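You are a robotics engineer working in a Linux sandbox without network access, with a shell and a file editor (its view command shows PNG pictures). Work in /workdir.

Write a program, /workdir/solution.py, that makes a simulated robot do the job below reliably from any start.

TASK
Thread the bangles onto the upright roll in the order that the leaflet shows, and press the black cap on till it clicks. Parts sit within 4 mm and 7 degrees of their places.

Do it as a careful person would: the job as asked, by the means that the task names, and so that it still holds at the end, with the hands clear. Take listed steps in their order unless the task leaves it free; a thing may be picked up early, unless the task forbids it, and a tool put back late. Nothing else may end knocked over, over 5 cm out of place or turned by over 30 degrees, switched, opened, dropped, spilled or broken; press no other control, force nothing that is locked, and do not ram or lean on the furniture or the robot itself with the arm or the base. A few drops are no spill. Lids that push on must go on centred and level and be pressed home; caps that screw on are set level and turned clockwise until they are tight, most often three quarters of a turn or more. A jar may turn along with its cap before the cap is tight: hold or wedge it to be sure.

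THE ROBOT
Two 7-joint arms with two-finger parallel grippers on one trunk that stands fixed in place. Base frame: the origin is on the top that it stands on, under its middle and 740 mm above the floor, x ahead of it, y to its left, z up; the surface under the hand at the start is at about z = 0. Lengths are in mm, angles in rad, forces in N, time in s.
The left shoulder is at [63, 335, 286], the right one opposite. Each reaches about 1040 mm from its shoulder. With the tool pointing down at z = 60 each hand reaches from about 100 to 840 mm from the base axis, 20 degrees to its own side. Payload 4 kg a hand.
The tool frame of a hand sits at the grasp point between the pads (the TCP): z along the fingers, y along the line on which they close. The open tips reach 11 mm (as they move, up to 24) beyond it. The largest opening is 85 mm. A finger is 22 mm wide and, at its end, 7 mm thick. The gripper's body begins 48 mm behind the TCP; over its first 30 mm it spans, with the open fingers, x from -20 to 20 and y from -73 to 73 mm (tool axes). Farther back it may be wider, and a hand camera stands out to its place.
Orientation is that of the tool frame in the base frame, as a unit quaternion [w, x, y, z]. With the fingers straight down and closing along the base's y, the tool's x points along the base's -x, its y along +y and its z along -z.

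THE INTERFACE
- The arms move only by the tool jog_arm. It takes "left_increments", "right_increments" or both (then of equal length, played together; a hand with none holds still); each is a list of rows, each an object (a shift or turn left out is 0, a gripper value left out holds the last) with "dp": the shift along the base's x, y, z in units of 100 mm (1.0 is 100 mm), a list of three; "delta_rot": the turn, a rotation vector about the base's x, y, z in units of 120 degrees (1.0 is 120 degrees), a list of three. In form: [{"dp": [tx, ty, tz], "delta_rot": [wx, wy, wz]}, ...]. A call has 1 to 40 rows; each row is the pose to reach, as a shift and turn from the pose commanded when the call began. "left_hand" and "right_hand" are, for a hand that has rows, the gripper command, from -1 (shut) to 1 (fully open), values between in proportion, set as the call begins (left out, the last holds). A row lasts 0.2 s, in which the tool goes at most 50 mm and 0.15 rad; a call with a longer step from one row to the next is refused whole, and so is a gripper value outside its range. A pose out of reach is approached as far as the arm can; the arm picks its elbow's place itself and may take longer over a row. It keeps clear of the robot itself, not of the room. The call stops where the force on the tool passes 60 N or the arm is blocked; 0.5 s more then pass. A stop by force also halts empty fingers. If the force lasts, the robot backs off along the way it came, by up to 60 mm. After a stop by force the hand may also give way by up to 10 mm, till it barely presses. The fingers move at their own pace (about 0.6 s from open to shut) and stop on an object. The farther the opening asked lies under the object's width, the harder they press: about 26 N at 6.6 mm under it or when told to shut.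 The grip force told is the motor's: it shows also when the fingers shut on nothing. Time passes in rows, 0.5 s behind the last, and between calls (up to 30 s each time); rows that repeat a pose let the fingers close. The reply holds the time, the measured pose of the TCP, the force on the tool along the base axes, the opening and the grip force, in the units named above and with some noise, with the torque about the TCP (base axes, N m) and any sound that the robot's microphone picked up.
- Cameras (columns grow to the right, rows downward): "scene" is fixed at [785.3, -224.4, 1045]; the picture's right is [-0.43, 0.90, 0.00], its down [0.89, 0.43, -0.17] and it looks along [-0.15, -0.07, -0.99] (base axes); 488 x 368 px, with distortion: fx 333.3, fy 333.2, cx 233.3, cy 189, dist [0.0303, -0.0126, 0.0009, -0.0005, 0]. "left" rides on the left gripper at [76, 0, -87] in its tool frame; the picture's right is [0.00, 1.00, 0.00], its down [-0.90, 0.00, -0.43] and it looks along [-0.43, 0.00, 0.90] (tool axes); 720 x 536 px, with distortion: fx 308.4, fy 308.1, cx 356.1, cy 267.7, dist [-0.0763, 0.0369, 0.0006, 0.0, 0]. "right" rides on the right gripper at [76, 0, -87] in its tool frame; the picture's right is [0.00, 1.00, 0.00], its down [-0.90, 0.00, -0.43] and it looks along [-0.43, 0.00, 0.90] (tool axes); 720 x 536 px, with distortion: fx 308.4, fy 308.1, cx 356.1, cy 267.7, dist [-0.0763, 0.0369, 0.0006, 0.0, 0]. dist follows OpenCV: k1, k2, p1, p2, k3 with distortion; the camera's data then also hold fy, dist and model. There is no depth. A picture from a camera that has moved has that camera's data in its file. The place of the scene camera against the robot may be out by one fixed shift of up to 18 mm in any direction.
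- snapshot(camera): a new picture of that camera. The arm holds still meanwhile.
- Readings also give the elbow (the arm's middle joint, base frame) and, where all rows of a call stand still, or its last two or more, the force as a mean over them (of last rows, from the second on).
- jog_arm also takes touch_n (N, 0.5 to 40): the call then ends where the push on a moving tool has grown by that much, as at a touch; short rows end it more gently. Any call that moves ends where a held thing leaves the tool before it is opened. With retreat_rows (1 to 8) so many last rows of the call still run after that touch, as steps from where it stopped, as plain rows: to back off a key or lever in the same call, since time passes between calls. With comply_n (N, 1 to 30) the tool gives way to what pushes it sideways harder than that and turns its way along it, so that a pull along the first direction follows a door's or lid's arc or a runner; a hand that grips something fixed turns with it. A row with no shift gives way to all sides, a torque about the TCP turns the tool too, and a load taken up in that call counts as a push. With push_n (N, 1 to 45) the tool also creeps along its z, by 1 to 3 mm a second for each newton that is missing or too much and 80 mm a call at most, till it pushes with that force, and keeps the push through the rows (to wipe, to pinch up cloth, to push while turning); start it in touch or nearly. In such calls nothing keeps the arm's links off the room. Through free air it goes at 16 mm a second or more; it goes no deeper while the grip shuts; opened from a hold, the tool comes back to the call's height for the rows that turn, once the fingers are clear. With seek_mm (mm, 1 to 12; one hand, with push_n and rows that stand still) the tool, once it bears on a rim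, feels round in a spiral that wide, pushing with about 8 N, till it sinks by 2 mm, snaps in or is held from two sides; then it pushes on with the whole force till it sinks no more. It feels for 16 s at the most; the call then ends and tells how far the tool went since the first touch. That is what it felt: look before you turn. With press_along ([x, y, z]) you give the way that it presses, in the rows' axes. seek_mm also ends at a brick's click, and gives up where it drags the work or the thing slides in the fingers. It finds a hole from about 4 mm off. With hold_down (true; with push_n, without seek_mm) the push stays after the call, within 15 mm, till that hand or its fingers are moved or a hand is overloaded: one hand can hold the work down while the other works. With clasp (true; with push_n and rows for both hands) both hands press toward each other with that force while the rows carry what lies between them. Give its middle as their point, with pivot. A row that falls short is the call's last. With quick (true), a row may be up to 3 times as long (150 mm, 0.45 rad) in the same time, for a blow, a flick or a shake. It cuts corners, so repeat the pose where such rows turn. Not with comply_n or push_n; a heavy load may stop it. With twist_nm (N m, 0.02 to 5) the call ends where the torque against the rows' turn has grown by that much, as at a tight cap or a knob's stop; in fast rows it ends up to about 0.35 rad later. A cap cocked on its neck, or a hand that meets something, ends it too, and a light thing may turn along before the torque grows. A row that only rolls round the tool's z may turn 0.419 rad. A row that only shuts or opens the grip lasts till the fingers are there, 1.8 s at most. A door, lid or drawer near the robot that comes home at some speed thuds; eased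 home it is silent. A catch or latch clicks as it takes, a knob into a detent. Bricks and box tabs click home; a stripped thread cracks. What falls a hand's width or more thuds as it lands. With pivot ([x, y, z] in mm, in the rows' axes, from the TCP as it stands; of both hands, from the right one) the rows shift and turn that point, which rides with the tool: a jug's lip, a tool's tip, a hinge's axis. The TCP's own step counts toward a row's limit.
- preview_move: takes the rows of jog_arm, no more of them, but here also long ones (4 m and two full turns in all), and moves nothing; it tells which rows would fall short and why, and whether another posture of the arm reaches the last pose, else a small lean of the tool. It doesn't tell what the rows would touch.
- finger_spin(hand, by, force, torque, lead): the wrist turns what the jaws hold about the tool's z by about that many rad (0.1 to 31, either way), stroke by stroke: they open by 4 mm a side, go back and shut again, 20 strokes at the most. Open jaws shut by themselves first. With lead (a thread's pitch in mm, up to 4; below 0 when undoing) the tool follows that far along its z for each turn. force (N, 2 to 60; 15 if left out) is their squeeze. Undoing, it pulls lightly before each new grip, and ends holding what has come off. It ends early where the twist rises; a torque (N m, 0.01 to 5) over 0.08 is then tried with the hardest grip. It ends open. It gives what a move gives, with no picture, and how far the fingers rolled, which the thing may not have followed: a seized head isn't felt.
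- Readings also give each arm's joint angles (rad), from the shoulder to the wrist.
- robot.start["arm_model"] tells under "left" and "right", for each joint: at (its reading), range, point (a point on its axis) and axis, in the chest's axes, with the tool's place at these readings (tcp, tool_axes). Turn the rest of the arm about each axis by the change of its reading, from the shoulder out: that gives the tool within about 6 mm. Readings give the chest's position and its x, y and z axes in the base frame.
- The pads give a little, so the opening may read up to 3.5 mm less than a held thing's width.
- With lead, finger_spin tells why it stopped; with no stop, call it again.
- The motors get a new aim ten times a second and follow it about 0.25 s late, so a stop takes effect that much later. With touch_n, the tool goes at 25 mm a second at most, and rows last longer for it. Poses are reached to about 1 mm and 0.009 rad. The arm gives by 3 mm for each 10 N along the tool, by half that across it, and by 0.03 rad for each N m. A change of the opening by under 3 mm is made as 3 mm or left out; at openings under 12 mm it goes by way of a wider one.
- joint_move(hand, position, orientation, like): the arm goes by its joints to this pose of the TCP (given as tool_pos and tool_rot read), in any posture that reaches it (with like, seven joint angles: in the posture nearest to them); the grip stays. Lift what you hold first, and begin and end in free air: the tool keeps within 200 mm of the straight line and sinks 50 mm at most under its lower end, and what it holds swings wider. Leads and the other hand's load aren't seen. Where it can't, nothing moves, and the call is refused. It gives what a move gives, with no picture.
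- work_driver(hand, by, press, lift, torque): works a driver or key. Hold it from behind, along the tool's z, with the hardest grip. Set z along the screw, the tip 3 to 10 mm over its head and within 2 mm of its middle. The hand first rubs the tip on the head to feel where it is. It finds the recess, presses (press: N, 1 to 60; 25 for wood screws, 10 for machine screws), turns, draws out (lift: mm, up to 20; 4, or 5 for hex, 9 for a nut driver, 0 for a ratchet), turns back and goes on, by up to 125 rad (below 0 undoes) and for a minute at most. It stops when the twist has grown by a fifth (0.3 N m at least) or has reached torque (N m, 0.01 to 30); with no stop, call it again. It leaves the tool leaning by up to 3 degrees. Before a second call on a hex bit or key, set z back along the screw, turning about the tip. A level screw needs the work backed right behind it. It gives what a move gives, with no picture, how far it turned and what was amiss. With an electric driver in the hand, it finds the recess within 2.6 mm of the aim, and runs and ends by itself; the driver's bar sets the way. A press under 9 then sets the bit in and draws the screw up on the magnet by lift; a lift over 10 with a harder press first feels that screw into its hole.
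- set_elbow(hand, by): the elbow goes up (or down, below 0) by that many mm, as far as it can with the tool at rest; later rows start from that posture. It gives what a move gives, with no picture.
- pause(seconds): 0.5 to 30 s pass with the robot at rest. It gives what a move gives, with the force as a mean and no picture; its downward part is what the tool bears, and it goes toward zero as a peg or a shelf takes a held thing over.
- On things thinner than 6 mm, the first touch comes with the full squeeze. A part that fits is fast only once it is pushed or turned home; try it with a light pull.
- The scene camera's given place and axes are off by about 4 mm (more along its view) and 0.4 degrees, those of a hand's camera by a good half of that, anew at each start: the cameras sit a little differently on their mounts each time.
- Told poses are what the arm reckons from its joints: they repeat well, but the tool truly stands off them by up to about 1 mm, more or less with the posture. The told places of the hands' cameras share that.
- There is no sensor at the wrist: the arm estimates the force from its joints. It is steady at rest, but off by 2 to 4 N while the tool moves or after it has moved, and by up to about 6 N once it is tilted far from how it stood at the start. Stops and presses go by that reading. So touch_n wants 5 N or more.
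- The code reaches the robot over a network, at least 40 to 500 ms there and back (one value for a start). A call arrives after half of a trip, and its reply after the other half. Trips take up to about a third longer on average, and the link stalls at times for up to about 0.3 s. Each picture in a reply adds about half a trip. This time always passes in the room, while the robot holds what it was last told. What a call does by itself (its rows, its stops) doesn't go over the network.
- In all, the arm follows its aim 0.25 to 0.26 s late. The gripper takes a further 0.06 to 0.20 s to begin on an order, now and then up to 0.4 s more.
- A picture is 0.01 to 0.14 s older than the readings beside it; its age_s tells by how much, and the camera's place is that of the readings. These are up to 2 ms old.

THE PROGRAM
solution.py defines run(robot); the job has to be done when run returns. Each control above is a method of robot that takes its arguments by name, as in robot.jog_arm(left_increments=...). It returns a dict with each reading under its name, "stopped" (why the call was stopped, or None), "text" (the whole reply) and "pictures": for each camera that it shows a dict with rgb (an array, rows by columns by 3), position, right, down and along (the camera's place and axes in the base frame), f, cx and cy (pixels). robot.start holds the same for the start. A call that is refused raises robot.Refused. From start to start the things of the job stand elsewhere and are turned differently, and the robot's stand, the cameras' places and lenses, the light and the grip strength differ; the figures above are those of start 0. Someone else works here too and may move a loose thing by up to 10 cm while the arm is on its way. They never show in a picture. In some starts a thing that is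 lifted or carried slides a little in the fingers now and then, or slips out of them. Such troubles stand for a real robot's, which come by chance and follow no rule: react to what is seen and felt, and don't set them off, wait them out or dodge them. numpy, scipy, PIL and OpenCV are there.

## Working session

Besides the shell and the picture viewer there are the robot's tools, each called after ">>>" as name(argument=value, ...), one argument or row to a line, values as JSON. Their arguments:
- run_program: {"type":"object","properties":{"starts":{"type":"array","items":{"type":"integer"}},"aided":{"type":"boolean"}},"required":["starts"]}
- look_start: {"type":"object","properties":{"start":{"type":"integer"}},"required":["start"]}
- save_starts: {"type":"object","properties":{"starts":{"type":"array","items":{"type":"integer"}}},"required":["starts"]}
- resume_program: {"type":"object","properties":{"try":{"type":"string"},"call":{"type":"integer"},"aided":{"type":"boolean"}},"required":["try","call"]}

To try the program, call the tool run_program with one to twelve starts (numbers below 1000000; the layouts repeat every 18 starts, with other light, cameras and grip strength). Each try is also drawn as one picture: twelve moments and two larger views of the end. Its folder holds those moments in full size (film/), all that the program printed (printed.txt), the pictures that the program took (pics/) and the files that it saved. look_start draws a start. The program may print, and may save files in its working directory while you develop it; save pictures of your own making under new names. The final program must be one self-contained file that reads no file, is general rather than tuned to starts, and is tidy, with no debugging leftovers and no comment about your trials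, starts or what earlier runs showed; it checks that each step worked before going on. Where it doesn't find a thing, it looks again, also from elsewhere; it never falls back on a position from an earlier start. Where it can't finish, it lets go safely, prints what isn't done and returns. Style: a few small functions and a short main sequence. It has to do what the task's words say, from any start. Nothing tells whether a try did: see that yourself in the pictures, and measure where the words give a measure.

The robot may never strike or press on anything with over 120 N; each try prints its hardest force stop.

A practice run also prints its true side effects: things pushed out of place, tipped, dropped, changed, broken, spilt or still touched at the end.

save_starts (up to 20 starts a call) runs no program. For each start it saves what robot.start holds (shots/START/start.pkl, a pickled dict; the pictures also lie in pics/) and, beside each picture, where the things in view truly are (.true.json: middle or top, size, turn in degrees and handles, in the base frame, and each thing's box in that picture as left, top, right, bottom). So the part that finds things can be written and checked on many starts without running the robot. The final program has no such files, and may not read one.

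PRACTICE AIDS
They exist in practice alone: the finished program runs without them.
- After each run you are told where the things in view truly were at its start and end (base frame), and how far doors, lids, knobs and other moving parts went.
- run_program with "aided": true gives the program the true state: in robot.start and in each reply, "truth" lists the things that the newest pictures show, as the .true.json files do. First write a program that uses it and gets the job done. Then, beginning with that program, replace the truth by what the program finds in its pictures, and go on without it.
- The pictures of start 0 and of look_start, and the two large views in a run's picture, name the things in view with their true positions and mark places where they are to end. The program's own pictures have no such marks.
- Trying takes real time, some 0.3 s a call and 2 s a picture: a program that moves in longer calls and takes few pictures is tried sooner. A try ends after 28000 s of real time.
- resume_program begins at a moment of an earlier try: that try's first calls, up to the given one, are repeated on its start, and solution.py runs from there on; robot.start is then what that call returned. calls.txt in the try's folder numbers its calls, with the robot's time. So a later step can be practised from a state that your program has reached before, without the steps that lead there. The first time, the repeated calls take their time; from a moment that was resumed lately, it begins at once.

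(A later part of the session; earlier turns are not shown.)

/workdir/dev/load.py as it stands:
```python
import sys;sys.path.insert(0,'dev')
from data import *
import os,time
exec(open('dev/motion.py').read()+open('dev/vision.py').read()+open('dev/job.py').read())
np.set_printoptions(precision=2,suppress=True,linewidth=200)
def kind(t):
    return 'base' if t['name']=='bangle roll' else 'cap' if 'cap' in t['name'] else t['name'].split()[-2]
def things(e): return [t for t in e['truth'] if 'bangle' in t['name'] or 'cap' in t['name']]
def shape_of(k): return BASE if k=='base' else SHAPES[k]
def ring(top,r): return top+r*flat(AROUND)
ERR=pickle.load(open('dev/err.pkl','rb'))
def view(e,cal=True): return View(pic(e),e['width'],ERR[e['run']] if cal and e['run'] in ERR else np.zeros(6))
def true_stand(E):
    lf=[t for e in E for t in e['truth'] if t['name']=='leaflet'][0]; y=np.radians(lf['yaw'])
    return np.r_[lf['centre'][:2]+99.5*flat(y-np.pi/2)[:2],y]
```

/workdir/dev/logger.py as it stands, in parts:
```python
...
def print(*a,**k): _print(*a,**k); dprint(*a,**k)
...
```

```bash
cd /workdir && cat dev/job.py
```

```text
# ---------------------------------------------------------------- what lies where

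LOOKOUTS = [Pose(np.array([x, y, 330.0]), np.radians(head), np.radians(tilt)) for x, y, head, tilt in (
    (500, -370, 0, 0), (400, -250, 40, -5), (560, -200, 60, 15), (720, -380, 0, 25), (640, -520, -60, 15), (520, -400, -90, 0),
    (560, -650, -50, 10), (700, -620, -20, 30), (780, -480, 0, 35), (620, -330, 0, 5), (420, -120, 60, 15), (360, -300, 0, -15))]
DOUBT = 1.2                     # so much evidence for or against a kind settles it


class Unfinished(Exception):
    pass


class Part:
    """A loose bangle or the cap, with the evidence for its kind and the grips that failed on it."""

    def __init__(self):
        self.top, self.votes, self.sightings, self.failed = None, 0, [], []

    @property
    def kind(self):
        return list(SHAPES)[np.argmax(self.votes)]

    def doubt(self, kind):
        """By how much the best other kind leads over this one."""
        votes = dict(zip(SHAPES, self.votes))
        return -votes.pop(kind) + max(votes.values())

    def sight(self, view, top, votes):
        self.votes = self.votes + votes
        shape = SHAPES[self.kind]
        top = view.eye + (top - view.eye) * (view.eye[2] - shape.height) / (view.eye[2] - top[2])
        self.top = fit([view], shape, top, (0.7, 0.7, 0)).top
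        self.sightings.append((view.showing(None), view.project(self.top)))


class Bench:
    """What the robot knows of the roll, the leaflet, the loose parts and its own camera."""

    def __init__(self, arm):
        self.arm, self.error = arm, np.zeros(6)
        self.roll, self.leaflet, self.parts, self.spots, self.stack = None, None, [], [], FOOT

    def obstacles(self, but=None, roll=True):
        bodies = [post(part.top, 27, part.top[2]) for part in self.parts if part is not but] + [1e4 * UP]
        if self.leaflet is not None:
            bodies.append(on_sheet(self.leaflet, SHEET))
        if self.roll is not None and roll:
            bodies += [post(self.roll, BASE.radius, BASE.height), post(self.roll, 28, *np.arange(FOOT, 170, 10))]
        return cKDTree(np.vstack(bodies))

    def look(self, pose=None):
        if pose:
            self.arm.travel(in_reach(pose), self.obstacles())
        return View(self.arm.robot.snapshot(camera="right")["pictures"]["right"], self.arm.width, self.error)

    def note_roll(self, view):
        """Takes the roll's place from the picture; false if it does not show."""
        base = roll_in(view.without(on_sheet(self.leaflet, SHEET)))
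        if base:
            self.roll = base.top
        return base is not None

    def note(self, view):
        """Takes in all that the picture shows, forgets what is plainly gone, and gives the parts seen."""
        self.note_roll(view)
        view = view.without(on_sheet(self.leaflet, SHEET), *([] if self.roll is None else [post(self.roll, 31, FOOT, ROLL_TOP + 8)]))
        seen = []
        for found, votes in parts_in(view):
            known = [part for part in self.parts if part not in seen and np.linalg.norm((part.top - found.top)[:2]) < 16]
            seen.append(known[0] if known else Part())
            seen[-1].sight(view, found.top, votes)
        self.parts = [part for part in self.parts if part in seen or unit(view.eye - part.top)[2] < 0.75
                      or np.isnan(view.sample(post(part.top, 34, part.top[2]))).any()] + [p for p in seen if p not in self.parts]
        return seen

    def calibrate(self):
        """Finds how the camera sits on its mount, so that all sightings of each part agree."""
        parts = [part for part in self.parts if len(part.sightings) > 1]

        def misfit(x):
            tops = [part.top + (*shift, 0) for part, shift in zip(parts, x[6:].reshape(-1, 2))]
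            return np.concatenate([x[:6] / 6] + [view.mount(x[:6]).project(top) - pixel
                                                 for part, top in zip(parts, tops) for view, pixel in part.sightings])
        self.error = least_squares(misfit, np.r_[self.error, np.zeros(2 * len(parts))], loss="soft_l1", f_scale=0.7, max_nfev=15).x[:6]

    def survey(self):
        """Finds the leaflet, the roll and the parts."""
        views = []
        for poses in (LOOKOUTS[:6], LOOKOUTS[6:]):
            views += [self.look(pose) for pose in poses]
            stand, mark = find_leaflet(views)
            if mark > 0.25:
                break
        else:
            raise Unfinished("the leaflet was not found")
        self.leaflet = stand
        for view in views:
            self.note(view)
        self.calibrate()
        self.spots = [part.top * (1, 1, 0) for part in self.parts if len(part.sightings) > 1]
        if self.roll is None:
            self.find_roll()

    def seek(self, place, found):
        """Looks from ever farther round a place until found(view) holds."""
        above = Pose(np.array([place[0], place[1], 290.0]), bearing(place), 0.0)
        for pose in [above] + sorted(LOOKOUTS, key=lambda pose: np.linalg.norm(pose.pos - place)):
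            if found(self.look(pose)):
                return True
        return False

    def find_roll(self):
        if not self.seek(self.arm.pose.pos, self.note_roll):
            raise Unfinished("the roll was not found")

    def grasp_for(self, part):
        return plan_grasp(part.top * (1, 1, 0), self.obstacles(but=part), part.failed)

    def likeliest(self, kind):
        """The part within reach that is most surely of that kind, if any may be."""
        parts = [part for part in self.parts if part.doubt(kind) < DOUBT and len(part.failed) < 5]
        return next(filter(self.grasp_for, sorted(parts, key=lambda part: part.doubt(kind))), None)

    def find(self, kind):
        if not self.likeliest(kind) and not self.seek(self.arm.pose.pos, lambda view: self.note(view) and self.likeliest(kind)):
            raise Unfinished(f"no {kind} part within reach was found")
        return self.likeliest(kind)

    def slanting_look(self):
        """A view of the roll from the side, in which its place has just been checked."""
        for _ in range(3):
            roll = self.roll
            pose = best_head(lambda head: Pose(roll + (CRUISE - roll[2]) * UP + 75 * flat(head), head, -0.3), roll, self.obstacles())
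            view = self.look(pose)
            self.note(view)
            if not self.note_roll(view):
                self.find_roll()
            elif np.linalg.norm(self.roll - roll) < 15:
                return view
        raise Unfinished("the roll could not be seen from the side")


# ---------------------------------------------------------------- the job

def read_leaflet(bench, places):
    """The kinds of part in the order of the leaflet's steps, or None; its first step only shows the roll."""
    head, views = bench.leaflet[2] - np.pi / 2, []
    for along, before, height in places:
        foot = on_sheet(bench.leaflet, np.array([[along, 0]]))[0]
        views.append(bench.look(Pose(foot + before * flat(head) + height * UP, head, -0.5)))
    bench.leaflet, _ = refine_leaflet(views, bench.leaflet, 4)
    order = [read_step(views, bench.leaflet, callout) for callout in CALLOUTS[1:]]
    return order if all(order) and order.count("cap") == 1 and order[-1] == "cap" else None


def study(bench):
    """Looks round the table and reads the leaflet, from nearer if need be."""
    places = [(-20, 50, 300), (115, 50, 300), (-100, -5, 250), (20, -5, 250), (140, -5, 250)]
    for count in (2, 5):
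        bench.survey()
        order = read_leaflet(bench, places[:count])
        if order:
            return order
    raise Unfinished("the leaflet could not be read")


def lie_of(view, part):
    """How a part lies: flat on the table, unless it plainly fits better leaning on something."""
    shape = SHAPES[part.kind]
    level = fit([view], shape, part.top, (0.5, 0.5, 0))
    leaning = fit([view], shape, part.top + 5 * unit(view.eye - part.top), (2, 2, 4), lean=(0.1, 0.1))
    return leaning if leaning.score > 1.15 * level.score and leaning.top[2] > shape.height + 2 else level


def close_in(bench, part, kind):
    """Brings the open fingers round a part, looking again from high and from low; gives how it lies, or None."""
    arm, grasp = bench.arm, bench.grasp_for(part)
    if not arm.travel(in_reach(at_height(grasp, CRUISE)), bench.obstacles(), OPEN):
        return None
    grasp = part in bench.note(bench.look()) and part.doubt(kind) < DOUBT and bench.grasp_for(part)
    if not grasp or not arm.go(in_reach(at_height(grasp, CRUISE)), rest=0) or not arm.go(shifted(grasp, 40 * UP), touch_n=12):
        return None
    view, planned = bench.look(), part.top * (1, 1, 0)
    if part not in bench.note(view) or part.doubt(kind) > -DOUBT:
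        return None
    lie = lie_of(view, part)
    grasp = shifted(grasp, lie.top - SHAPES[kind].height * lie.normal - planned)
    arm.go(at_height(grasp, arm.pose.pos[2]), rest=0)
    arm.go(grasp, touch_n=7)
    return lie if arm.pose.pos[2] < grasp.pos[2] + 3 else None


def pick(bench, kind):
    """Grips a part of that kind; gives its fit in tool axes, or None if that failed."""
    arm, part = bench.arm, bench.find(kind)
    lie = close_in(bench, part, kind)
    if lie:
        arm.grip(GRIP)
        if arm.holds:
            bench.parts.remove(part)
            return Fit(arm.rot.T @ (lie.top - arm.pose.pos), arm.rot.T @ lie.normal, lie.score)
    part.failed.append(arm.pose.head)
    let_go(arm)


def holding(held, shape, foot, head):
    """The pose that holds the part level with the middle of its underside at that place."""
    tilt = np.arctan2(held.normal[0], -held.normal[2])
    return Pose(foot + shape.height * UP - axes(head, tilt) @ held.top, head, tilt)


def in_hand(bench, view, kind, held):
    """The held part's fit in tool axes, or None if it is askew or not to be made out."""
    arm, shape, bare = bench.arm, SHAPES[kind], View(view.told, np.inf, bench.error)
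    found = fit([bare], shape, arm.pose.pos + arm.rot @ (held.top * (1, 0, 1)), (2.5, 0.7, 5), (0.05, 0.03), arm.rot @ held.normal, arm.rot)
    normal = arm.rot.T @ found.normal
    if found.score > 0.27 and abs(normal[1]) < 0.1:
        return Fit(arm.rot.T @ (found.top - arm.pose.pos), normal, found.score)


def body(arm, held, shape):
    top, normal = arm.pose.pos + arm.rot @ held.top, arm.rot @ held.normal
    return np.vstack([top - depth * normal + 31 * spokes(normal) for depth in (0, shape.height)])


def let_go(arm):
    arm.grip(OPEN)
    arm.go(in_reach(at_height(arm.pose, max(CRUISE, arm.pose.pos[2] + 20))))


def set_down(bench, kind, held):
    """Lays the held part on a free place of the table."""
    arm, obstacles = bench.arm, bench.obstacles()
    spots = [spot for spot in bench.spots if obstacles.query(spot + 8 * UP)[0] > 42]
    for spot in sorted(spots, key=lambda spot: np.linalg.norm(spot - bench.roll)):
        pose = best_head(lambda head: holding(held, SHAPES[kind], spot, head), spot, obstacles)
        if pose:
            arm.travel(shifted(pose, 30 * UP), obstacles)
            break
    else:
        pose = at_height(arm.pose, TIP)
    arm.go(pose, touch_n=7)
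    let_go(arm)
    bench.note(bench.look())


def thread(bench, kind, held):
    """Lines the held part up over the roll, lowers it and lets it go; it is kept in hand where that fails."""
    arm, shape, sought = bench.arm, SHAPES[kind], False

    def over(height):
        foot = np.array([*bench.roll[:2], height])
        return best_head(lambda head: holding(held, shape, foot, head), foot, bench.obstacles(roll=False))
    for _ in range(8):
        pose = over(ROLL_TOP + 30)
        if not pose or not arm.travel(pose, bench.obstacles(roll=False)) or not arm.holds:
            return
        view = bench.look()
        held = in_hand(bench, view, kind, held)
        if not held:
            return
        sought = not bench.note_roll(view.without(body(arm, held, shape))) and not sought
        pose = over(ROLL_TOP + 8)
        if sought:
            bench.find_roll()
        elif pose and np.linalg.norm((pose.pos - arm.pose.pos)[:2]) < 6 and lower(bench, kind, held, pose):
            return let_go(arm)


def lower(bench, kind, held, start):
    """Takes the held part down the roll as far as stack and palm allow; false if it is not on it."""
    arm, roll = bench.arm, bench.roll
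    above = start.pos[2] - ROLL_TOP - 8                                  # the TCP over the part's underside
    tips = TIP * np.cos(start.tilt) + 11 * abs(np.sin(start.tilt))
    palm = 44 * np.cos(start.tilt) - 20 * abs(np.sin(start.tilt))
    rest = ROLL_TOP - 10 if kind == "cap" else bench.stack + 2
    lowest = max(rest + above, bench.stack + 2 + tips, ROLL_TOP + 4 - palm)
    if arm.go(start):
        arm.go(at_height(start, lowest), touch_n=7)
    if arm.holds and arm.pose.pos[2] - above < ROLL_TOP - (4 if kind == "cap" else 13):
        bench.note_roll(bench.look().without(body(arm, held, SHAPES[kind])))
        if np.linalg.norm(bench.roll - roll) < 10:
            return True
    if arm.holds:
        arm.go(at_height(arm.pose, start.pos[2] + 10))
    return False


def is_on(bench, kind):
    """Whether the part sits on the roll, on top of the others."""
    view = bench.slanting_look()
    if kind == "cap":
        return capped(view, bench.roll)
    return stack_top(view, bench.roll) > bench.stack + SHAPES[kind].height / 2


def put_on(bench, kind):
    for _ in range(14):
        held = pick(bench, kind)
        if not held:
            continue
        try:
            thread(bench, kind, held)
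        finally:
            if bench.arm.holds:
                set_down(bench, kind, held)
        if is_on(bench, kind):
            bench.stack += SHAPES[kind].height
            return
    raise Unfinished(f"the {kind} part did not go on")


def press_cap(bench):
    """Presses the cap's middle with shut fingers, a little harder each time, until it clicks."""
    arm = bench.arm
    for _ in range(6):
        roll = bench.roll
        pose = best_head(lambda head: Pose(np.array([*roll[:2], CRUISE]), head, 0.0), roll, bench.obstacles(roll=False))
        arm.travel(pose, bench.obstacles(), 0)
        if not bench.note_roll(bench.look()):
            bench.find_roll()
        if np.linalg.norm(bench.roll - roll) > 3:
            continue
        idle = arm.now["right_force"][2]
        arm.go(at_height(pose, ROLL_TOP + TIP), touch_n=7)
        while not arm.clicked and arm.now["right_force"][2] - idle < 46 and arm.pose.pos[2] > ROLL_TOP + TIP + 1:
            arm.go(shifted(arm.pose, -2.5 * UP), rest=2)
        arm.go(shifted(pose, 15 * UP))
        arm.grip(OPEN)
        if not is_on(bench, "cap"):
            put_on(bench, "cap")
        elif arm.clicked:
            return
    raise Unfinished("the cap did not click")


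def run(robot):
    arm = Arm(robot)
    bench, left = Bench(arm), ["all bangles", "cap"]
    try:
        get_ready(arm)
        left = study(bench)
        while left:
            put_on(bench, left[0])
            left.pop(0)
        press_cap(bench)
        print("Done: the bangles are on in the leaflet's order, and the cap has clicked.")
    except (Unfinished, robot.Refused) as trouble:
        print(f"Not done: {trouble}. Still to go on: {', '.join(left) or 'nothing, but the cap is not pressed home'}.")
    arm.travel(LOOKOUTS[0], bench.obstacles())
```

```bash
cd /workdir && cat dev/logger.py; cat dev/h_drop.py; cat dev/t_lean.py; cat dev/rep.py
```

```text
# ---- dev only
import pickle, sys, functools, time as _time
np.set_printoptions(precision=1, suppress=True, linewidth=220)
_print=print; _f=open('dev.txt','w')
def dprint(*a,**k): _print(*a,**k,file=_f,flush=True)
def print(*a,**k): _print(*a,**k); dprint(*a,**k)
class Spy:
    def __init__(s,robot):
        s.r=robot; s.start=robot.start; s.Refused=robot.Refused; s.log=[]; s.n=0; s.pics=0; s.now=robot.start; s.truth=robot.start.get('truth')
    def __getattr__(s,name):
        def call(**kw):
            r=getattr(s.r,name)(**kw); s.n+=1
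            if name=='snapshot':
                f=sys._getframe(2); tag=[]
                while f and len(tag)<3:
                    if f.f_code.co_name not in('w','<listcomp>'): tag.append(f.f_code.co_name)
                    f=f.f_back
                s.truth=r.get('truth'); s.pics+=1
                s.log.append(dict(n=s.n,tag=' '.join(tag),cam=kw['camera'],truth=s.truth,pos=s.now['right_tool_pos'],quat=s.now['right_tool_rot'],width=s.now['right_width'],kind=STATE.get('kind'),error=STATE['bench'].error if 'bench' in STATE else None))
                dprint(f"  #{s.n} PIC {s.pics}",*tag)
            elif 'time' in r:
                s.now=r
                x=[l[:130] for l in r['text'].split('\n') if not l.startswith(('left_','right_','chest','time','right joints allow','left joints allow'))]
                dprint(f"  #{s.n} {name[:5]} t{r['time']}",np.array(r['right_tool_pos']),'F',np.array(r['right_force']),'w',r['right_width'],*(['!!']+x if x else []))
            return r
        return call
    def save(s): pickle.dump(s.log,open('log.pkl','wb'))
STATE={}
def _short(x):
    if isinstance(x,Fit): return f"Fit({x.top} n{100*x.normal} s{x.score:.2f})"
    if isinstance(x,Pose): return f"Pose({x.pos} h{np.degrees(x.head):.0f} t{np.degrees(x.tilt):.0f})"
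    if isinstance(x,Part): return f"{x.kind}{x.top[:2].round()}m{-np.sort(x.votes-x.votes.max())[-2]:.1f}"
    if isinstance(x,list): return '['+' '.join(map(_short,x))+']'
    if isinstance(x,(View,Bench,Arm)): return ''
    return str(x)
def _truth(name,near):
    T=[t for t in STATE['R'].truth or [] if name in t['name']]
    if T:
        t=min(T,key=lambda t:np.linalg.norm(np.array(t['centre'])-near)); return np.array(t['centre']),t['tilt']
def _trace(f,extra=None):
    @functools.wraps(f)
    def w(*a,**k):
        if isinstance(a[0],Bench): STATE['bench']=a[0]
        if f.__name__=='put_on': STATE['kind']=a[1]; dprint('=====',a[1])
        r=f(*a,**k); x=''
        if extra and STATE['R'].truth:
            try: x=extra(r,*a)
            except Exception as e: x=repr(e)
        dprint(f.__name__,'->',_short(r),x if x is not None else '')
        return r
    return w
def _x_roll(r,b,*a):
    t=_truth('bangle roll',b.roll); return f"roll {b.roll[:2]} err {(b.roll-t[0])[:2]}" if t else f"roll {b.roll[:2]} (not in truth)"
def _x_hand(r,b,v,k,h):
    c,tilt=_truth(k,b.arm.pose.pos); c=b.arm.rot.T@(c-b.arm.pose.pos); return f"true mid {c} tilt {tilt}"+(f" err {r.top-r.normal*(7 if k=='cap' else SHAPES[k].height/2)-c}" if r else '')
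def _x_lie(r,v,p):
    c,tilt=_truth('cap' if p.kind=='cap' else 'bangle',p.top); return f"err {(r.top-c)[:2]} z {c[2]} tilt {tilt}"
for _n,_x in dict(find_leaflet=None,read_leaflet=None,lie_of=_x_lie,pick=None,in_hand=_x_hand,set_down=None,lower=None,stack_top=None,is_on=None,put_on=None,press_cap=None).items():
    if _n in globals(): globals()[_n]=_trace(globals()[_n],_x)
for _n,_x in dict(note=None,note_roll=_x_roll,find=None,find_roll=None,calibrate=lambda r,b:b.error).items():
    if hasattr(Bench,_n): setattr(Bench,_n,_trace(getattr(Bench,_n),_x))
_run=run
def run(robot):
    R=STATE['R']=Spy(robot)
    try: _run(R)
    except Exception:
        import traceback; print(traceback.format_exc()[-900:])
    finally: R.save()


def _run(robot):
    arm=Arm(robot); bench=Bench(arm); get_ready(arm); bench.survey(); bench.error=bench.error
    rng=np.random.default_rng(int(abs(robot.start['right_tool_pos'][0])*10))
    def shot(tag,pose=None):
        v=bench.look(pose); robot.log[-1]['tag']=tag; return v
    def drop(part,target,tag):
        kind=part.kind; bench.find=lambda k: part
        held=pick(bench,kind)
        if not held: return
        before=[tuple(t['centre']) for t in shot('w',LOOKOUTS[0]) and robot.truth]
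        if not arm.holds: return
        head=bearing(target); pose=holding(held,SHAPES[kind],np.r_[target[:2],197],head); pose=in_reach(pose._replace(tilt=pose.tilt+rng.uniform(-.1,.1)))
        arm.travel(pose,bench.obstacles(roll=False)); arm.follow([arm.pose]*8,OPEN)
        shot('dropped '+tag,Pose(np.r_[target[:2],290],head,0))
        new=[t for t in robot.truth if kind in t['name'] and min(np.linalg.norm(np.subtract(t['centre'],c)) for c in before)>1.5]
        dprint('DROP',tag,kind,target[:2],[(t['centre'],t['tilt'],np.round(np.subtract(t['centre'],target)[:2])) for t in new])
        if new:
            c=np.array(min(new,key=lambda t:np.linalg.norm((t['centre']-target)[:2]))['centre'])
            g=plan_grasp(c*(1,1,0),bench.obstacles(),[])
            if g:
                shot('dhigh '+tag,at_height(g,CRUISE))
                if c[2]<60 and clearance(shifted(g,50*UP),bench.obstacles())>5: arm.go(shifted(g,50*UP),touch_n=8); shot('dlow '+tag); let_go(arm)
                if c[2]>60: bench.slanting_look(); robot.log[-1]['tag']='dside '+tag
            return c
    rings=sorted([p for p in bench.parts if p.kind!='cap' and len(p.sightings)>1 and bench.grasp_for(p)],key=lambda p:np.linalg.norm(p.top-bench.roll))
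    cap=[p for p in bench.parts if p.kind=='cap'][0]; under,movers=rings[:4],rings[4:]
    free=[]
    for p,u in zip(movers[:4],under):
        free.append(p.top.copy()); drop(p,u.top+rng.uniform(5,45)*flat(rng.uniform(0,6.3)),'ring')
    for k,p in enumerate(movers[4:7]):
        free.append(p.top.copy()); drop(p,bench.roll+rng.uniform(35,85)*flat(k*2.1+rng.uniform(0,.5)),'base')
    drop(cap,min(free,key=lambda f:np.linalg.norm(f-bench.roll)),'cap')
    for p in movers[7:9]:
        c=drop(p,bench.roll+rng.uniform(8,22)*flat(rng.uniform(0,6.3)),'top')
        if c is not None and c[2]>60: break
    shot('end',LOOKOUTS[0])
exec(open('dev/load.py').read())
import glob
out=[]
for run in sorted(glob.glob('runs/011_*')+glob.glob('runs/009_*')+glob.glob('runs/010_start[136]'))[int(sys.argv[1])::2]:
    E=entries(run); lf=on_sheet(true_stand(E),SHEET)
    for i,e in enumerate(E):
        tag=e['tag'].split()[0]
        if not e['truth'] or not(tag=='dlow' or tag=='close_in' and e['pos'][2]<120): continue
        T=things(e); v=View(pic(e),e['width'],e['error']).without(lf,*[post(t['centre'],31,20,170) for t in T if kind(t)=='base'])
        P=[f for f,vo in parts_in(v) if np.linalg.norm((f.top-e['pos'])[:2])<40 and f.shape.bore]
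        if not P: continue
        f=min(P,key=lambda f:np.linalg.norm((f.top-e['pos'])[:2])); t0=time.time(); F=leaning_near(v,f)
        L=[t for t in T if kind(t) not in('base','cap') and 3<t['tilt']<177 and np.linalg.norm((t['centre']-f.top)[:2])<55]
        out.append(dict(run=run,i=i,level=tuple(f[:2])+(f.shape.height,f.score),F=[(g.score,np.degrees(np.arccos(g.normal[2])),g.top[2]-g.shape.height,g.shape.height,np.linalg.norm(v.behind(g.top,f.top[2])-f.top),min([np.linalg.norm(g.top-g.normal*g.shape.height/2-t['centre']) for t in L],default=99)) for g in F],lean=bool(L),t=time.time()-t0))
pickle.dump(out,open(f'/tmp/lean{sys.argv[1]}.pkl','wb'))
import sys,re,glob
for d in sorted(glob.glob(f'runs/{sys.argv[1]}_*'),key=lambda d:int(d.split('start')[1].split('_')[0])):
    L=open(d+'/dev.txt').read().split('\n'); ev=[]; cur=''
    for i,l in enumerate(L):
        if l.startswith('====='): cur=l[6:]
        m=None
        if '!!' in l:
            t=l.split('!!')[1]
            if 'left the tool' in t: m='SLIP'
            elif 'heard' in t: m=re.search(r'heard: \w+',t)[0][7:]
            elif 'changed by as much' in t: m='touch@'+l.split(']')[0].split()[-1]
            else: m=t[:70]
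        elif re.match(r'(pick|in_hand) -> None|(lower|is_on) -> False|set_down|find_roll',l): m=l.split()[0]+'!'
        elif l.startswith(('Not done','Traceback')) or 'Error' in l: m=l[:150]
        if m: ev.append(f'{i+1}:{cur}:{m}')
    print(d[5:],'Done' if any(l.startswith('Done') for l in L) else 'FAIL',' '.join(ev))
```

```bash
cd /workdir && cp dev/solution_good1.py solution.py && python3 -m py_compile solution.py && wc -l solution.py
```

```text
781 solution.py
```

>>> run_program(
  starts=[34,117,200],
)

```text
start 34: the program ran to its end; ended at 788 s after 379 calls; force stops 0; side effects: none; picture: runs/012_start34/film.png
truly, at the start (base frame, mm): bangle roll middle [601.0, -423.0, 81.0], turned 136.0 degrees; wide blue bangle middle [485.0, -338.0, 7.0], turned -81.0 degrees; red bangle middle [636.0, -287.0, 4.0], turned 34.0 degrees; green bangle middle [605.0, -589.0, 4.0], turned 30.0 degrees; yellow bangle middle [400.0, -392.0, 4.0], turned 120.0 degrees; white bangle middle [288.0, -318.0, 4.0], turned -174.0 degrees; red bangle middle [720.0, -353.0, 4.0], turned -4.0 degrees; wide pink bangle middle [463.0, -46.0, 10.0], turned -113.0 degrees; red bangle middle [738.0, -599.0, 4.0], turned -122.0 degrees; white bangle middle [325.0, -177.0, 4.0], turned -108.0 degrees; yellow bangle middle [749.0, -470.0, 4.0], turned 146.0 degrees; green bangle middle [447.0, -216.0, 4.0], turned -38.0 degrees; red bangle middle [512.0, -555.0, 4.0], turned 17.0 degrees; wide blue bangle middle [672.0, -526.0, 7.0], turned -7.0 degrees; black roll cap middle [887.0, -519.0, 7.0], turned -20.0 degrees; air knob middle [172.0, -95.0, 102.0], turned to 0.0 degrees (shut 0.0, open 90.0)
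truly, at the end (base frame, mm): bangle roll middle [601.0, -423.0, 81.0], turned 136.0 degrees; wide blue bangle middle [601.0, -422.0, 27.0], turned -85.0 degrees; red bangle middle [602.0, -423.0, 69.0], turned 22.0 degrees; green bangle middle [602.0, -423.0, 46.0], turned 49.0 degrees; yellow bangle middle [602.0, -423.0, 54.0], turned 116.0 degrees; white bangle middle [601.0, -423.0, 62.0], turned 174.0 degrees; red bangle middle [601.0, -422.0, 97.0], turned -19.0 degrees; wide pink bangle middle [602.0, -423.0, 83.0], turned -155.0 degrees; red bangle middle [602.0, -422.0, 129.0], turned -111.0 degrees; white bangle middle [601.0, -423.0, 105.0], turned -149.0 degrees; yellow bangle middle [601.0, -423.0, 113.0], turned 148.0 degrees; green bangle middle [602.0, -422.0, 121.0], turned -66.0 degrees; red bangle middle [601.0, -422.0, 38.0], turned 32.0 degrees; wide blue bangle middle [601.0, -422.0, 140.0], turned 2.0 degrees; black roll cap middle [969.0, -515.0, 7.0], turned 147.0 degrees; leaflet middle [417.0, -688.0, 133.0], turned 132.0 degrees
truly, parts that move: air knob turns from 0 (shut) to 90 (open) degrees: 0 at the start, 0 to 0 on the way, 0 at the end
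Not done: the cap part did not go on. Still to go on: cap.

start 117: the program ran to its end; ended at 543 s after 278 calls; force stops 0; side effects: none; picture: runs/012_start117/film.png
truly, at the start (base frame, mm): bangle roll middle [597.0, -421.0, 81.0], turned 135.0 degrees; wide blue bangle middle [485.0, -217.0, 7.0], turned -4.0 degrees; red bangle middle [817.0, -360.0, 4.0], turned 105.0 degrees; green bangle middle [899.0, -450.0, 4.0], turned -9.0 degrees; yellow bangle middle [531.0, -307.0, 4.0], turned 130.0 degrees; white bangle middle [477.0, -377.0, 4.0], turned 24.0 degrees; red bangle middle [721.0, -317.0, 4.0], turned -4.0 degrees; wide pink bangle middle [332.0, -242.0, 10.0], turned -97.0 degrees; red bangle middle [620.0, -719.0, 4.0], turned -38.0 degrees; white bangle middle [384.0, -338.0, 4.0], turned 75.0 degrees; yellow bangle middle [514.0, -517.0, 4.0], turned -139.0 degrees; green bangle middle [603.0, -230.0, 4.0], turned 148.0 degrees; red bangle middle [411.0, -431.0, 4.0], turned -137.0 degrees; wide blue bangle middle [750.0, -464.0, 7.0], turned 26.0 degrees; black roll cap middle [657.0, -608.0, 7.0], turned -26.0 degrees; leaflet middle [334.0, -567.0, 133.0], turned 134.0 degrees
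truly, at the end (base frame, mm): bangle roll middle [597.0, -421.0, 81.0], turned 135.0 degrees; wide blue bangle middle [598.0, -421.0, 140.0], turned -29.0 degrees; red bangle middle [597.0, -421.0, 38.0], turned 95.0 degrees; green bangle middle [597.0, -421.0, 46.0], turned -11.0 degrees; yellow bangle middle [597.0, -420.0, 54.0], turned 114.0 degrees; white bangle middle [597.0, -421.0, 62.0], turned 5.0 degrees; red bangle middle [598.0, -421.0, 97.0], turned -15.0 degrees; wide pink bangle middle [598.0, -421.0, 83.0], turned -127.0 degrees; red bangle middle [598.0, -421.0, 129.0], turned -12.0 degrees; white bangle middle [597.0, -421.0, 105.0], turned 67.0 degrees; yellow bangle middle [598.0, -421.0, 113.0], turned -32.0 degrees; green bangle middle [598.0, -421.0, 121.0], turned 128.0 degrees; red bangle middle [598.0, -422.0, 69.0], turned -141.0 degrees; wide blue bangle middle [597.0, -420.0, 27.0], turned 22.0 degrees; black roll cap middle [597.0, -421.0, 158.0], turned -10.0 degrees; leaflet middle [334.0, -567.0, 133.0], turned 134.0 degrees
truly, parts that move: air knob turns from 0 (shut) to 90 (open) degrees: 0 at the start, 0 to 0 on the way, 0 at the end
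Done: the bangles are on in the leaflet's order, and the cap has clicked.

start 200: the program ran to its end; ended at 533 s after 269 calls; force stops 0; side effects: none; picture: runs/012_start200/film.png
truly, at the start (base frame, mm): bangle roll middle [611.0, -419.0, 81.0], turned 140.0 degrees; wide blue bangle middle [750.0, -335.0, 7.0], turned 8.0 degrees; red bangle middle [719.0, -245.0, 4.0], turned 52.0 degrees; green bangle middle [857.0, -400.0, 4.0], turned 66.0 degrees; yellow bangle middle [634.0, -173.0, 4.0], turned 95.0 degrees; white bangle middle [580.0, -276.0, 4.0], turned 40.0 degrees; red bangle middle [835.0, -591.0, 4.0], turned 147.0 degrees; wide pink bangle middle [497.0, -313.0, 10.0], turned -166.0 degrees; red bangle middle [628.0, -590.0, 4.0], turned 131.0 degrees; white bangle middle [453.0, -461.0, 4.0], turned 139.0 degrees; yellow bangle middle [525.0, -511.0, 4.0], turned 116.0 degrees; green bangle middle [440.0, -187.0, 4.0], turned -92.0 degrees; red bangle middle [369.0, -345.0, 4.0], turned -13.0 degrees; wide blue bangle middle [698.0, -636.0, 7.0], turned -153.0 degrees; black roll cap middle [745.0, -515.0, 7.0], turned -84.0 degrees; leaflet middle [337.0, -606.0, 133.0], turned 130.0 degrees
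truly, at the end (base frame, mm): bangle roll middle [611.0, -419.0, 81.0], turned 140.0 degrees; wide blue bangle middle [612.0, -419.0, 140.0], turned 0.0 degrees; red bangle middle [612.0, -419.0, 129.0], turned 36.0 degrees; green bangle middle [610.0, -419.0, 46.0], turned 64.0 degrees; yellow bangle middle [611.0, -418.0, 113.0], turned 70.0 degrees; white bangle middle [611.0, -420.0, 105.0], turned 25.0 degrees; red bangle middle [612.0, -419.0, 69.0], turned 161.0 degrees; wide pink bangle middle [610.0, -420.0, 83.0], turned -178.0 degrees; red bangle middle [611.0, -419.0, 38.0], turned 145.0 degrees; white bangle middle [612.0, -420.0, 62.0], turned 149.0 degrees; yellow bangle middle [612.0, -420.0, 54.0], turned 128.0 degrees; green bangle middle [612.0, -420.0, 121.0], turned -122.0 degrees; red bangle middle [612.0, -420.0, 97.0], turned -20.0 degrees; wide blue bangle middle [611.0, -419.0, 27.0], turned -132.0 degrees; black roll cap middle [611.0, -419.0, 158.0], turned -78.0 degrees; leaflet middle [337.0, -606.0, 133.0], turned 130.0 degrees
truly, parts that move: air knob turns from 0 (shut) to 90 (open) degrees: 0 at the start, 0 to 0 on the way, 0 at the end
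Done: the bangles are on in the leaflet's order, and the cap has clicked.
```

```bash
cd /workdir; ls runs/012_start34; ls runs/012_start34/pics | tail -50 | tr '\n' ' '; tail -150 runs/012_start34/calls.txt | cut -c1-200 | head -80
```

```text
calls.txt
film
film.png
pics
printed.txt
solution.py
358_right.json 358_right.png 362_right.json 362_right.png 364_right.json 364_right.png 366_right.json 366_right.png 370_right.json 370_right.png 372_right.json 372_right.png 375_right.json 375_right.png 379_right.json 379_right.png 381_right.json 381_right.png 383_right.json 383_right.png 387_right.json 387_right.png 389_right.json 389_right.png 391_right.json 391_right.png 395_right.json 395_right.png 398_right.json 398_right.png 400_right.json 400_right.png 404_right.json 404_right.png 406_right.json 406_right.png 408_right.json 408_right.png 412_right.json 412_right.png 414_right.json 414_right.png 416_right.json 416_right.png 420_right.json 420_right.png 423_right.json 423_right.png 425_right.json 425_right.png 230 513.2 s jog_arm
231 513.5 s snapshot
232 515.4 s jog_arm
233 522.5 s jog_arm
234 522.8 s snapshot
235 524.7 s jog_arm
236 527.3 s jog_arm
237 529.2 s jog_arm
238 532.8 s jog_arm
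239 533.1 s snapshot
240 534.8 s jog_arm
241 537.4 s jog_arm
242 537.7 s snapshot
243 539.3 s jog_arm
244 540.7 s jog_arm
245 544.1 s jog_arm
246 544.4 s snapshot
247 548.1 s jog_arm
248 548.3 s snapshot
249 550.0 s jog_arm
250 557.1 s jog_arm
251 557.4 s snapshot
252 559.3 s jog_arm
253 561.9 s jog_arm
254 563.2 s jog_arm
255 566.5 s jog_arm
256 566.8 s snapshot
257 568.4 s jog_arm
258 570.7 s jog_arm
259 571.0 s snapshot
260 572.6 s jog_arm
261 574.0 s jog_arm
262 577.2 s jog_arm
263 577.5 s snapshot
264 581.9 s jog_arm
265 582.2 s snapshot
266 583.8 s jog_arm
267 590.8 s jog_arm
268 591.1 s snapshot
269 592.7 s jog_arm
270 595.3 s jog_arm
271 596.6 s jog_arm
272 599.6 s jog_arm
273 603.4 s jog_arm
274 603.7 s snapshot
275 607.2 s jog_arm
276 607.5 s snapshot
277 611.2 s jog_arm
278 611.5 s snapshot
279 616.0 s jog_arm
280 616.3 s snapshot
281 618.2 s jog_arm
282 619.4 s jog_arm
283 622.3 s jog_arm
284 622.7 s snapshot
285 625.9 s jog_arm
286 626.2 s snapshot
287 629.4 s jog_arm
288 629.7 s snapshot
289 631.6 s jog_arm
290 632.8 s jog_arm
291 635.7 s jog_arm
292 636.0 s snapshot
293 639.3 s jog_arm
294 639.5 s snapshot
295 642.9 s jog_arm
296 643.3 s snapshot
297 645.2 s jog_arm
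298 646.4 s jog_arm
299 649.3 s jog_arm
300 649.6 s snapshot
301 653.0 s jog_arm
302 653.2 s snapshot
303 656.6 s jog_arm
304 656.9 s snapshot
305 658.8 s jog_arm
306 660.0 s jog_arm
307 663.0 s jog_arm
308 663.3 s snapshot
309 666.8 s jog_arm
```

View /workdir/runs/012_start34/film.png

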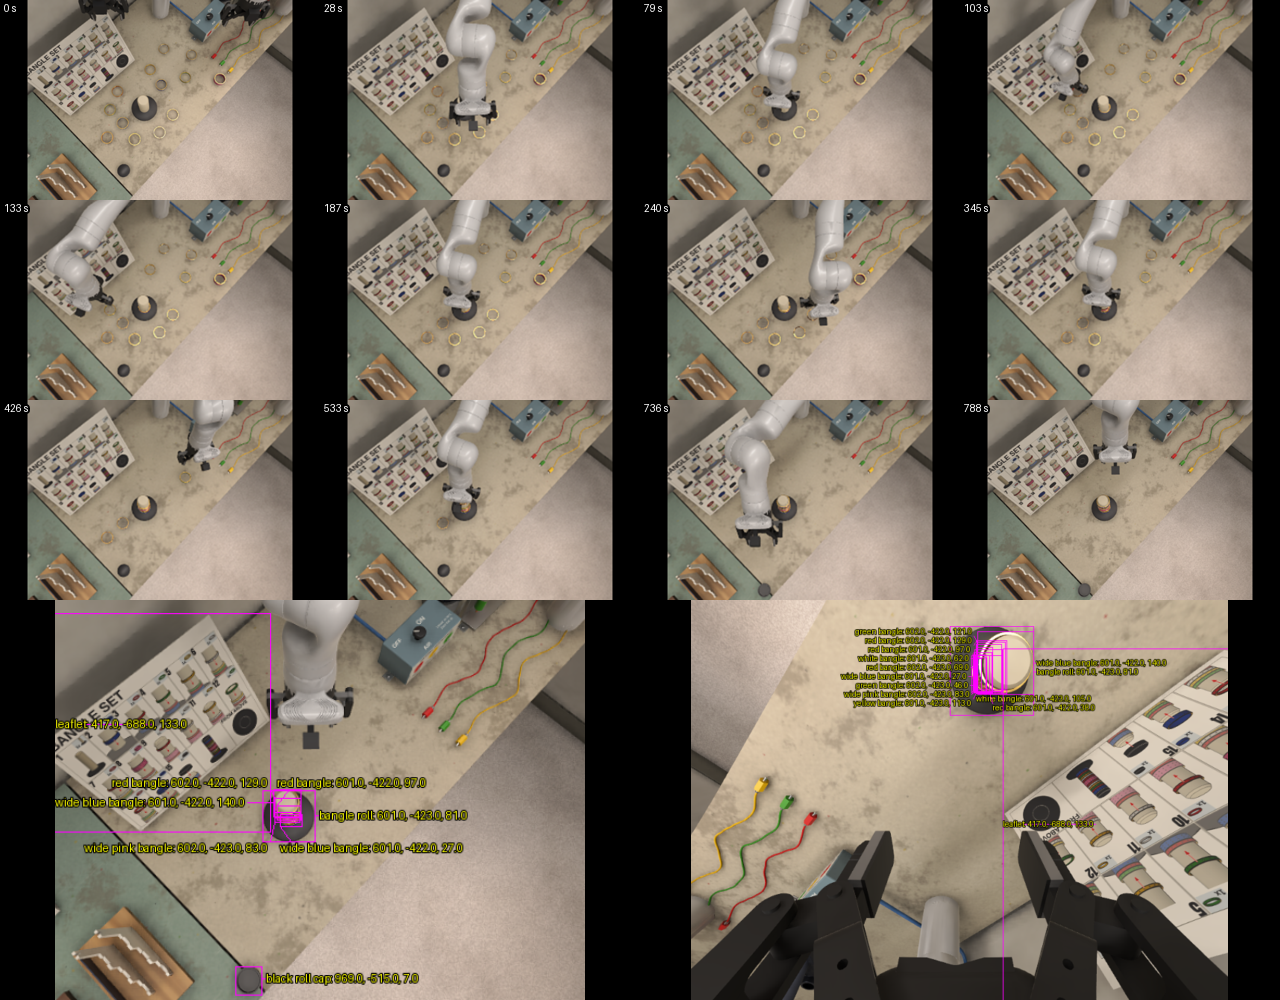

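```bash
cd /workdir && cat dev/load.py dev/data.py | head -70; cat runs/012_start34/pics/358_right.json | head -c 700; python3 - <<'E'
import glob,json,numpy as np,cv2
F=sorted(glob.glob('runs/012_start34/pics/*_right.png'))
print(len(F))
G=F[-45:]
ims=[]
for f in G[:24]:
    j=json.load(open(f.replace('.png','.json')))
    im=cv2.resize(cv2.imread(f),(320,238),interpolation=cv2.INTER_AREA)
    cv2.putText(im,f[-13:-10]+' '+str(np.round(j['position']).astype(int)),(3,14),0,0.45,(0,255,255),1)
    ims.append(im)
cv2.imwrite('/tmp/s.png',np.vstack([np.hstack(ims[i:i+4]) for i in range(0,24,4)]))
E
```

```text
import sys;sys.path.insert(0,'dev')
from data import *
import os,time
exec(open('dev/motion.py').read()+open('dev/vision.py').read()+open('dev/job.py').read())
np.set_printoptions(precision=2,suppress=True,linewidth=200)
def kind(t):
    return 'base' if t['name']=='bangle roll' else 'cap' if 'cap' in t['name'] else t['name'].split()[-2]
def things(e): return [t for t in e['truth'] if 'bangle' in t['name'] or 'cap' in t['name']]
def shape_of(k): return BASE if k=='base' else SHAPES[k]
def ring(top,r): return top+r*flat(AROUND)
ERR=pickle.load(open('dev/err.pkl','rb'))
def view(e,cal=True): return View(pic(e),e['width'],ERR[e['run']] if cal and e['run'] in ERR else np.zeros(6))
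def true_stand(E):
    lf=[t for e in E for t in e['truth'] if t['name']=='leaflet'][0]; y=np.radians(lf['yaw'])
    return np.r_[lf['centre'][:2]+99.5*flat(y-np.pi/2)[:2],y]
import pickle,json,cv2,numpy as np,glob
from scipy.spatial.transform import Rotation
def entries(run):
    F=sorted((f[:-4] for f in glob.glob(run+'/pics/*.png') if '/000_' not in f),key=lambda f:int(f.split('/')[-1].split('_')[0]))
    return [dict(e,run=run,file=f) for e,f in zip(pickle.load(open(run+'/log.pkl','rb')),F)]
def pic(e):
    f=e['file']
    c={k:(np.array(v,float) if isinstance(v,list) else v) for k,v in json.load(open(f+'.json')).items()}
    c['rgb']=np.ascontiguousarray(cv2.imread(f+'.png')[:,:,::-1]); return c
def rot(e): return Rotation.from_quat(np.roll(e['quat'],-1)).as_matrix()
RUNS=['runs/006_start10','runs/006_start13']+[f'runs/007_start{i}' for i in (1,3,6,14,25,44,106)]
def sheet(ims,out,cols,sc=1,labels=None):
    ims=[cv2.resize(np.ascontiguousarray(i[:,:,::-1]),None,fx=sc,fy=sc,interpolation=cv2.INTER_CUBIC if sc>1 else cv2.INTER_AREA) for i in ims]
    if labels:
        for i,l in zip(ims,labels): cv2.putText(i,str(l),(3,14),0,.45,(0,255,255),1)
    while len(ims)%cols: ims.append(ims[0]*0)
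    cv2.imwrite(out,np.vstack([np.hstack(ims[r:r+cols]) for r in range(0,len(ims),cols)]))
{"position": [939.5, -509.6, 330.1], "right": [-0.1925, -0.9813, -0.0043], "down": [-0.9411, 0.1858, -0.2824], "along": [0.2779, -0.0503, -0.9593], "f": 308.4, "cx": 356.1, "cy": 267.7, "fy": 308.1, "dist": [-0.0763, 0.0369, 0.0006, 0.0, 0], "model": "radial", "age_s": 0.042}125
```

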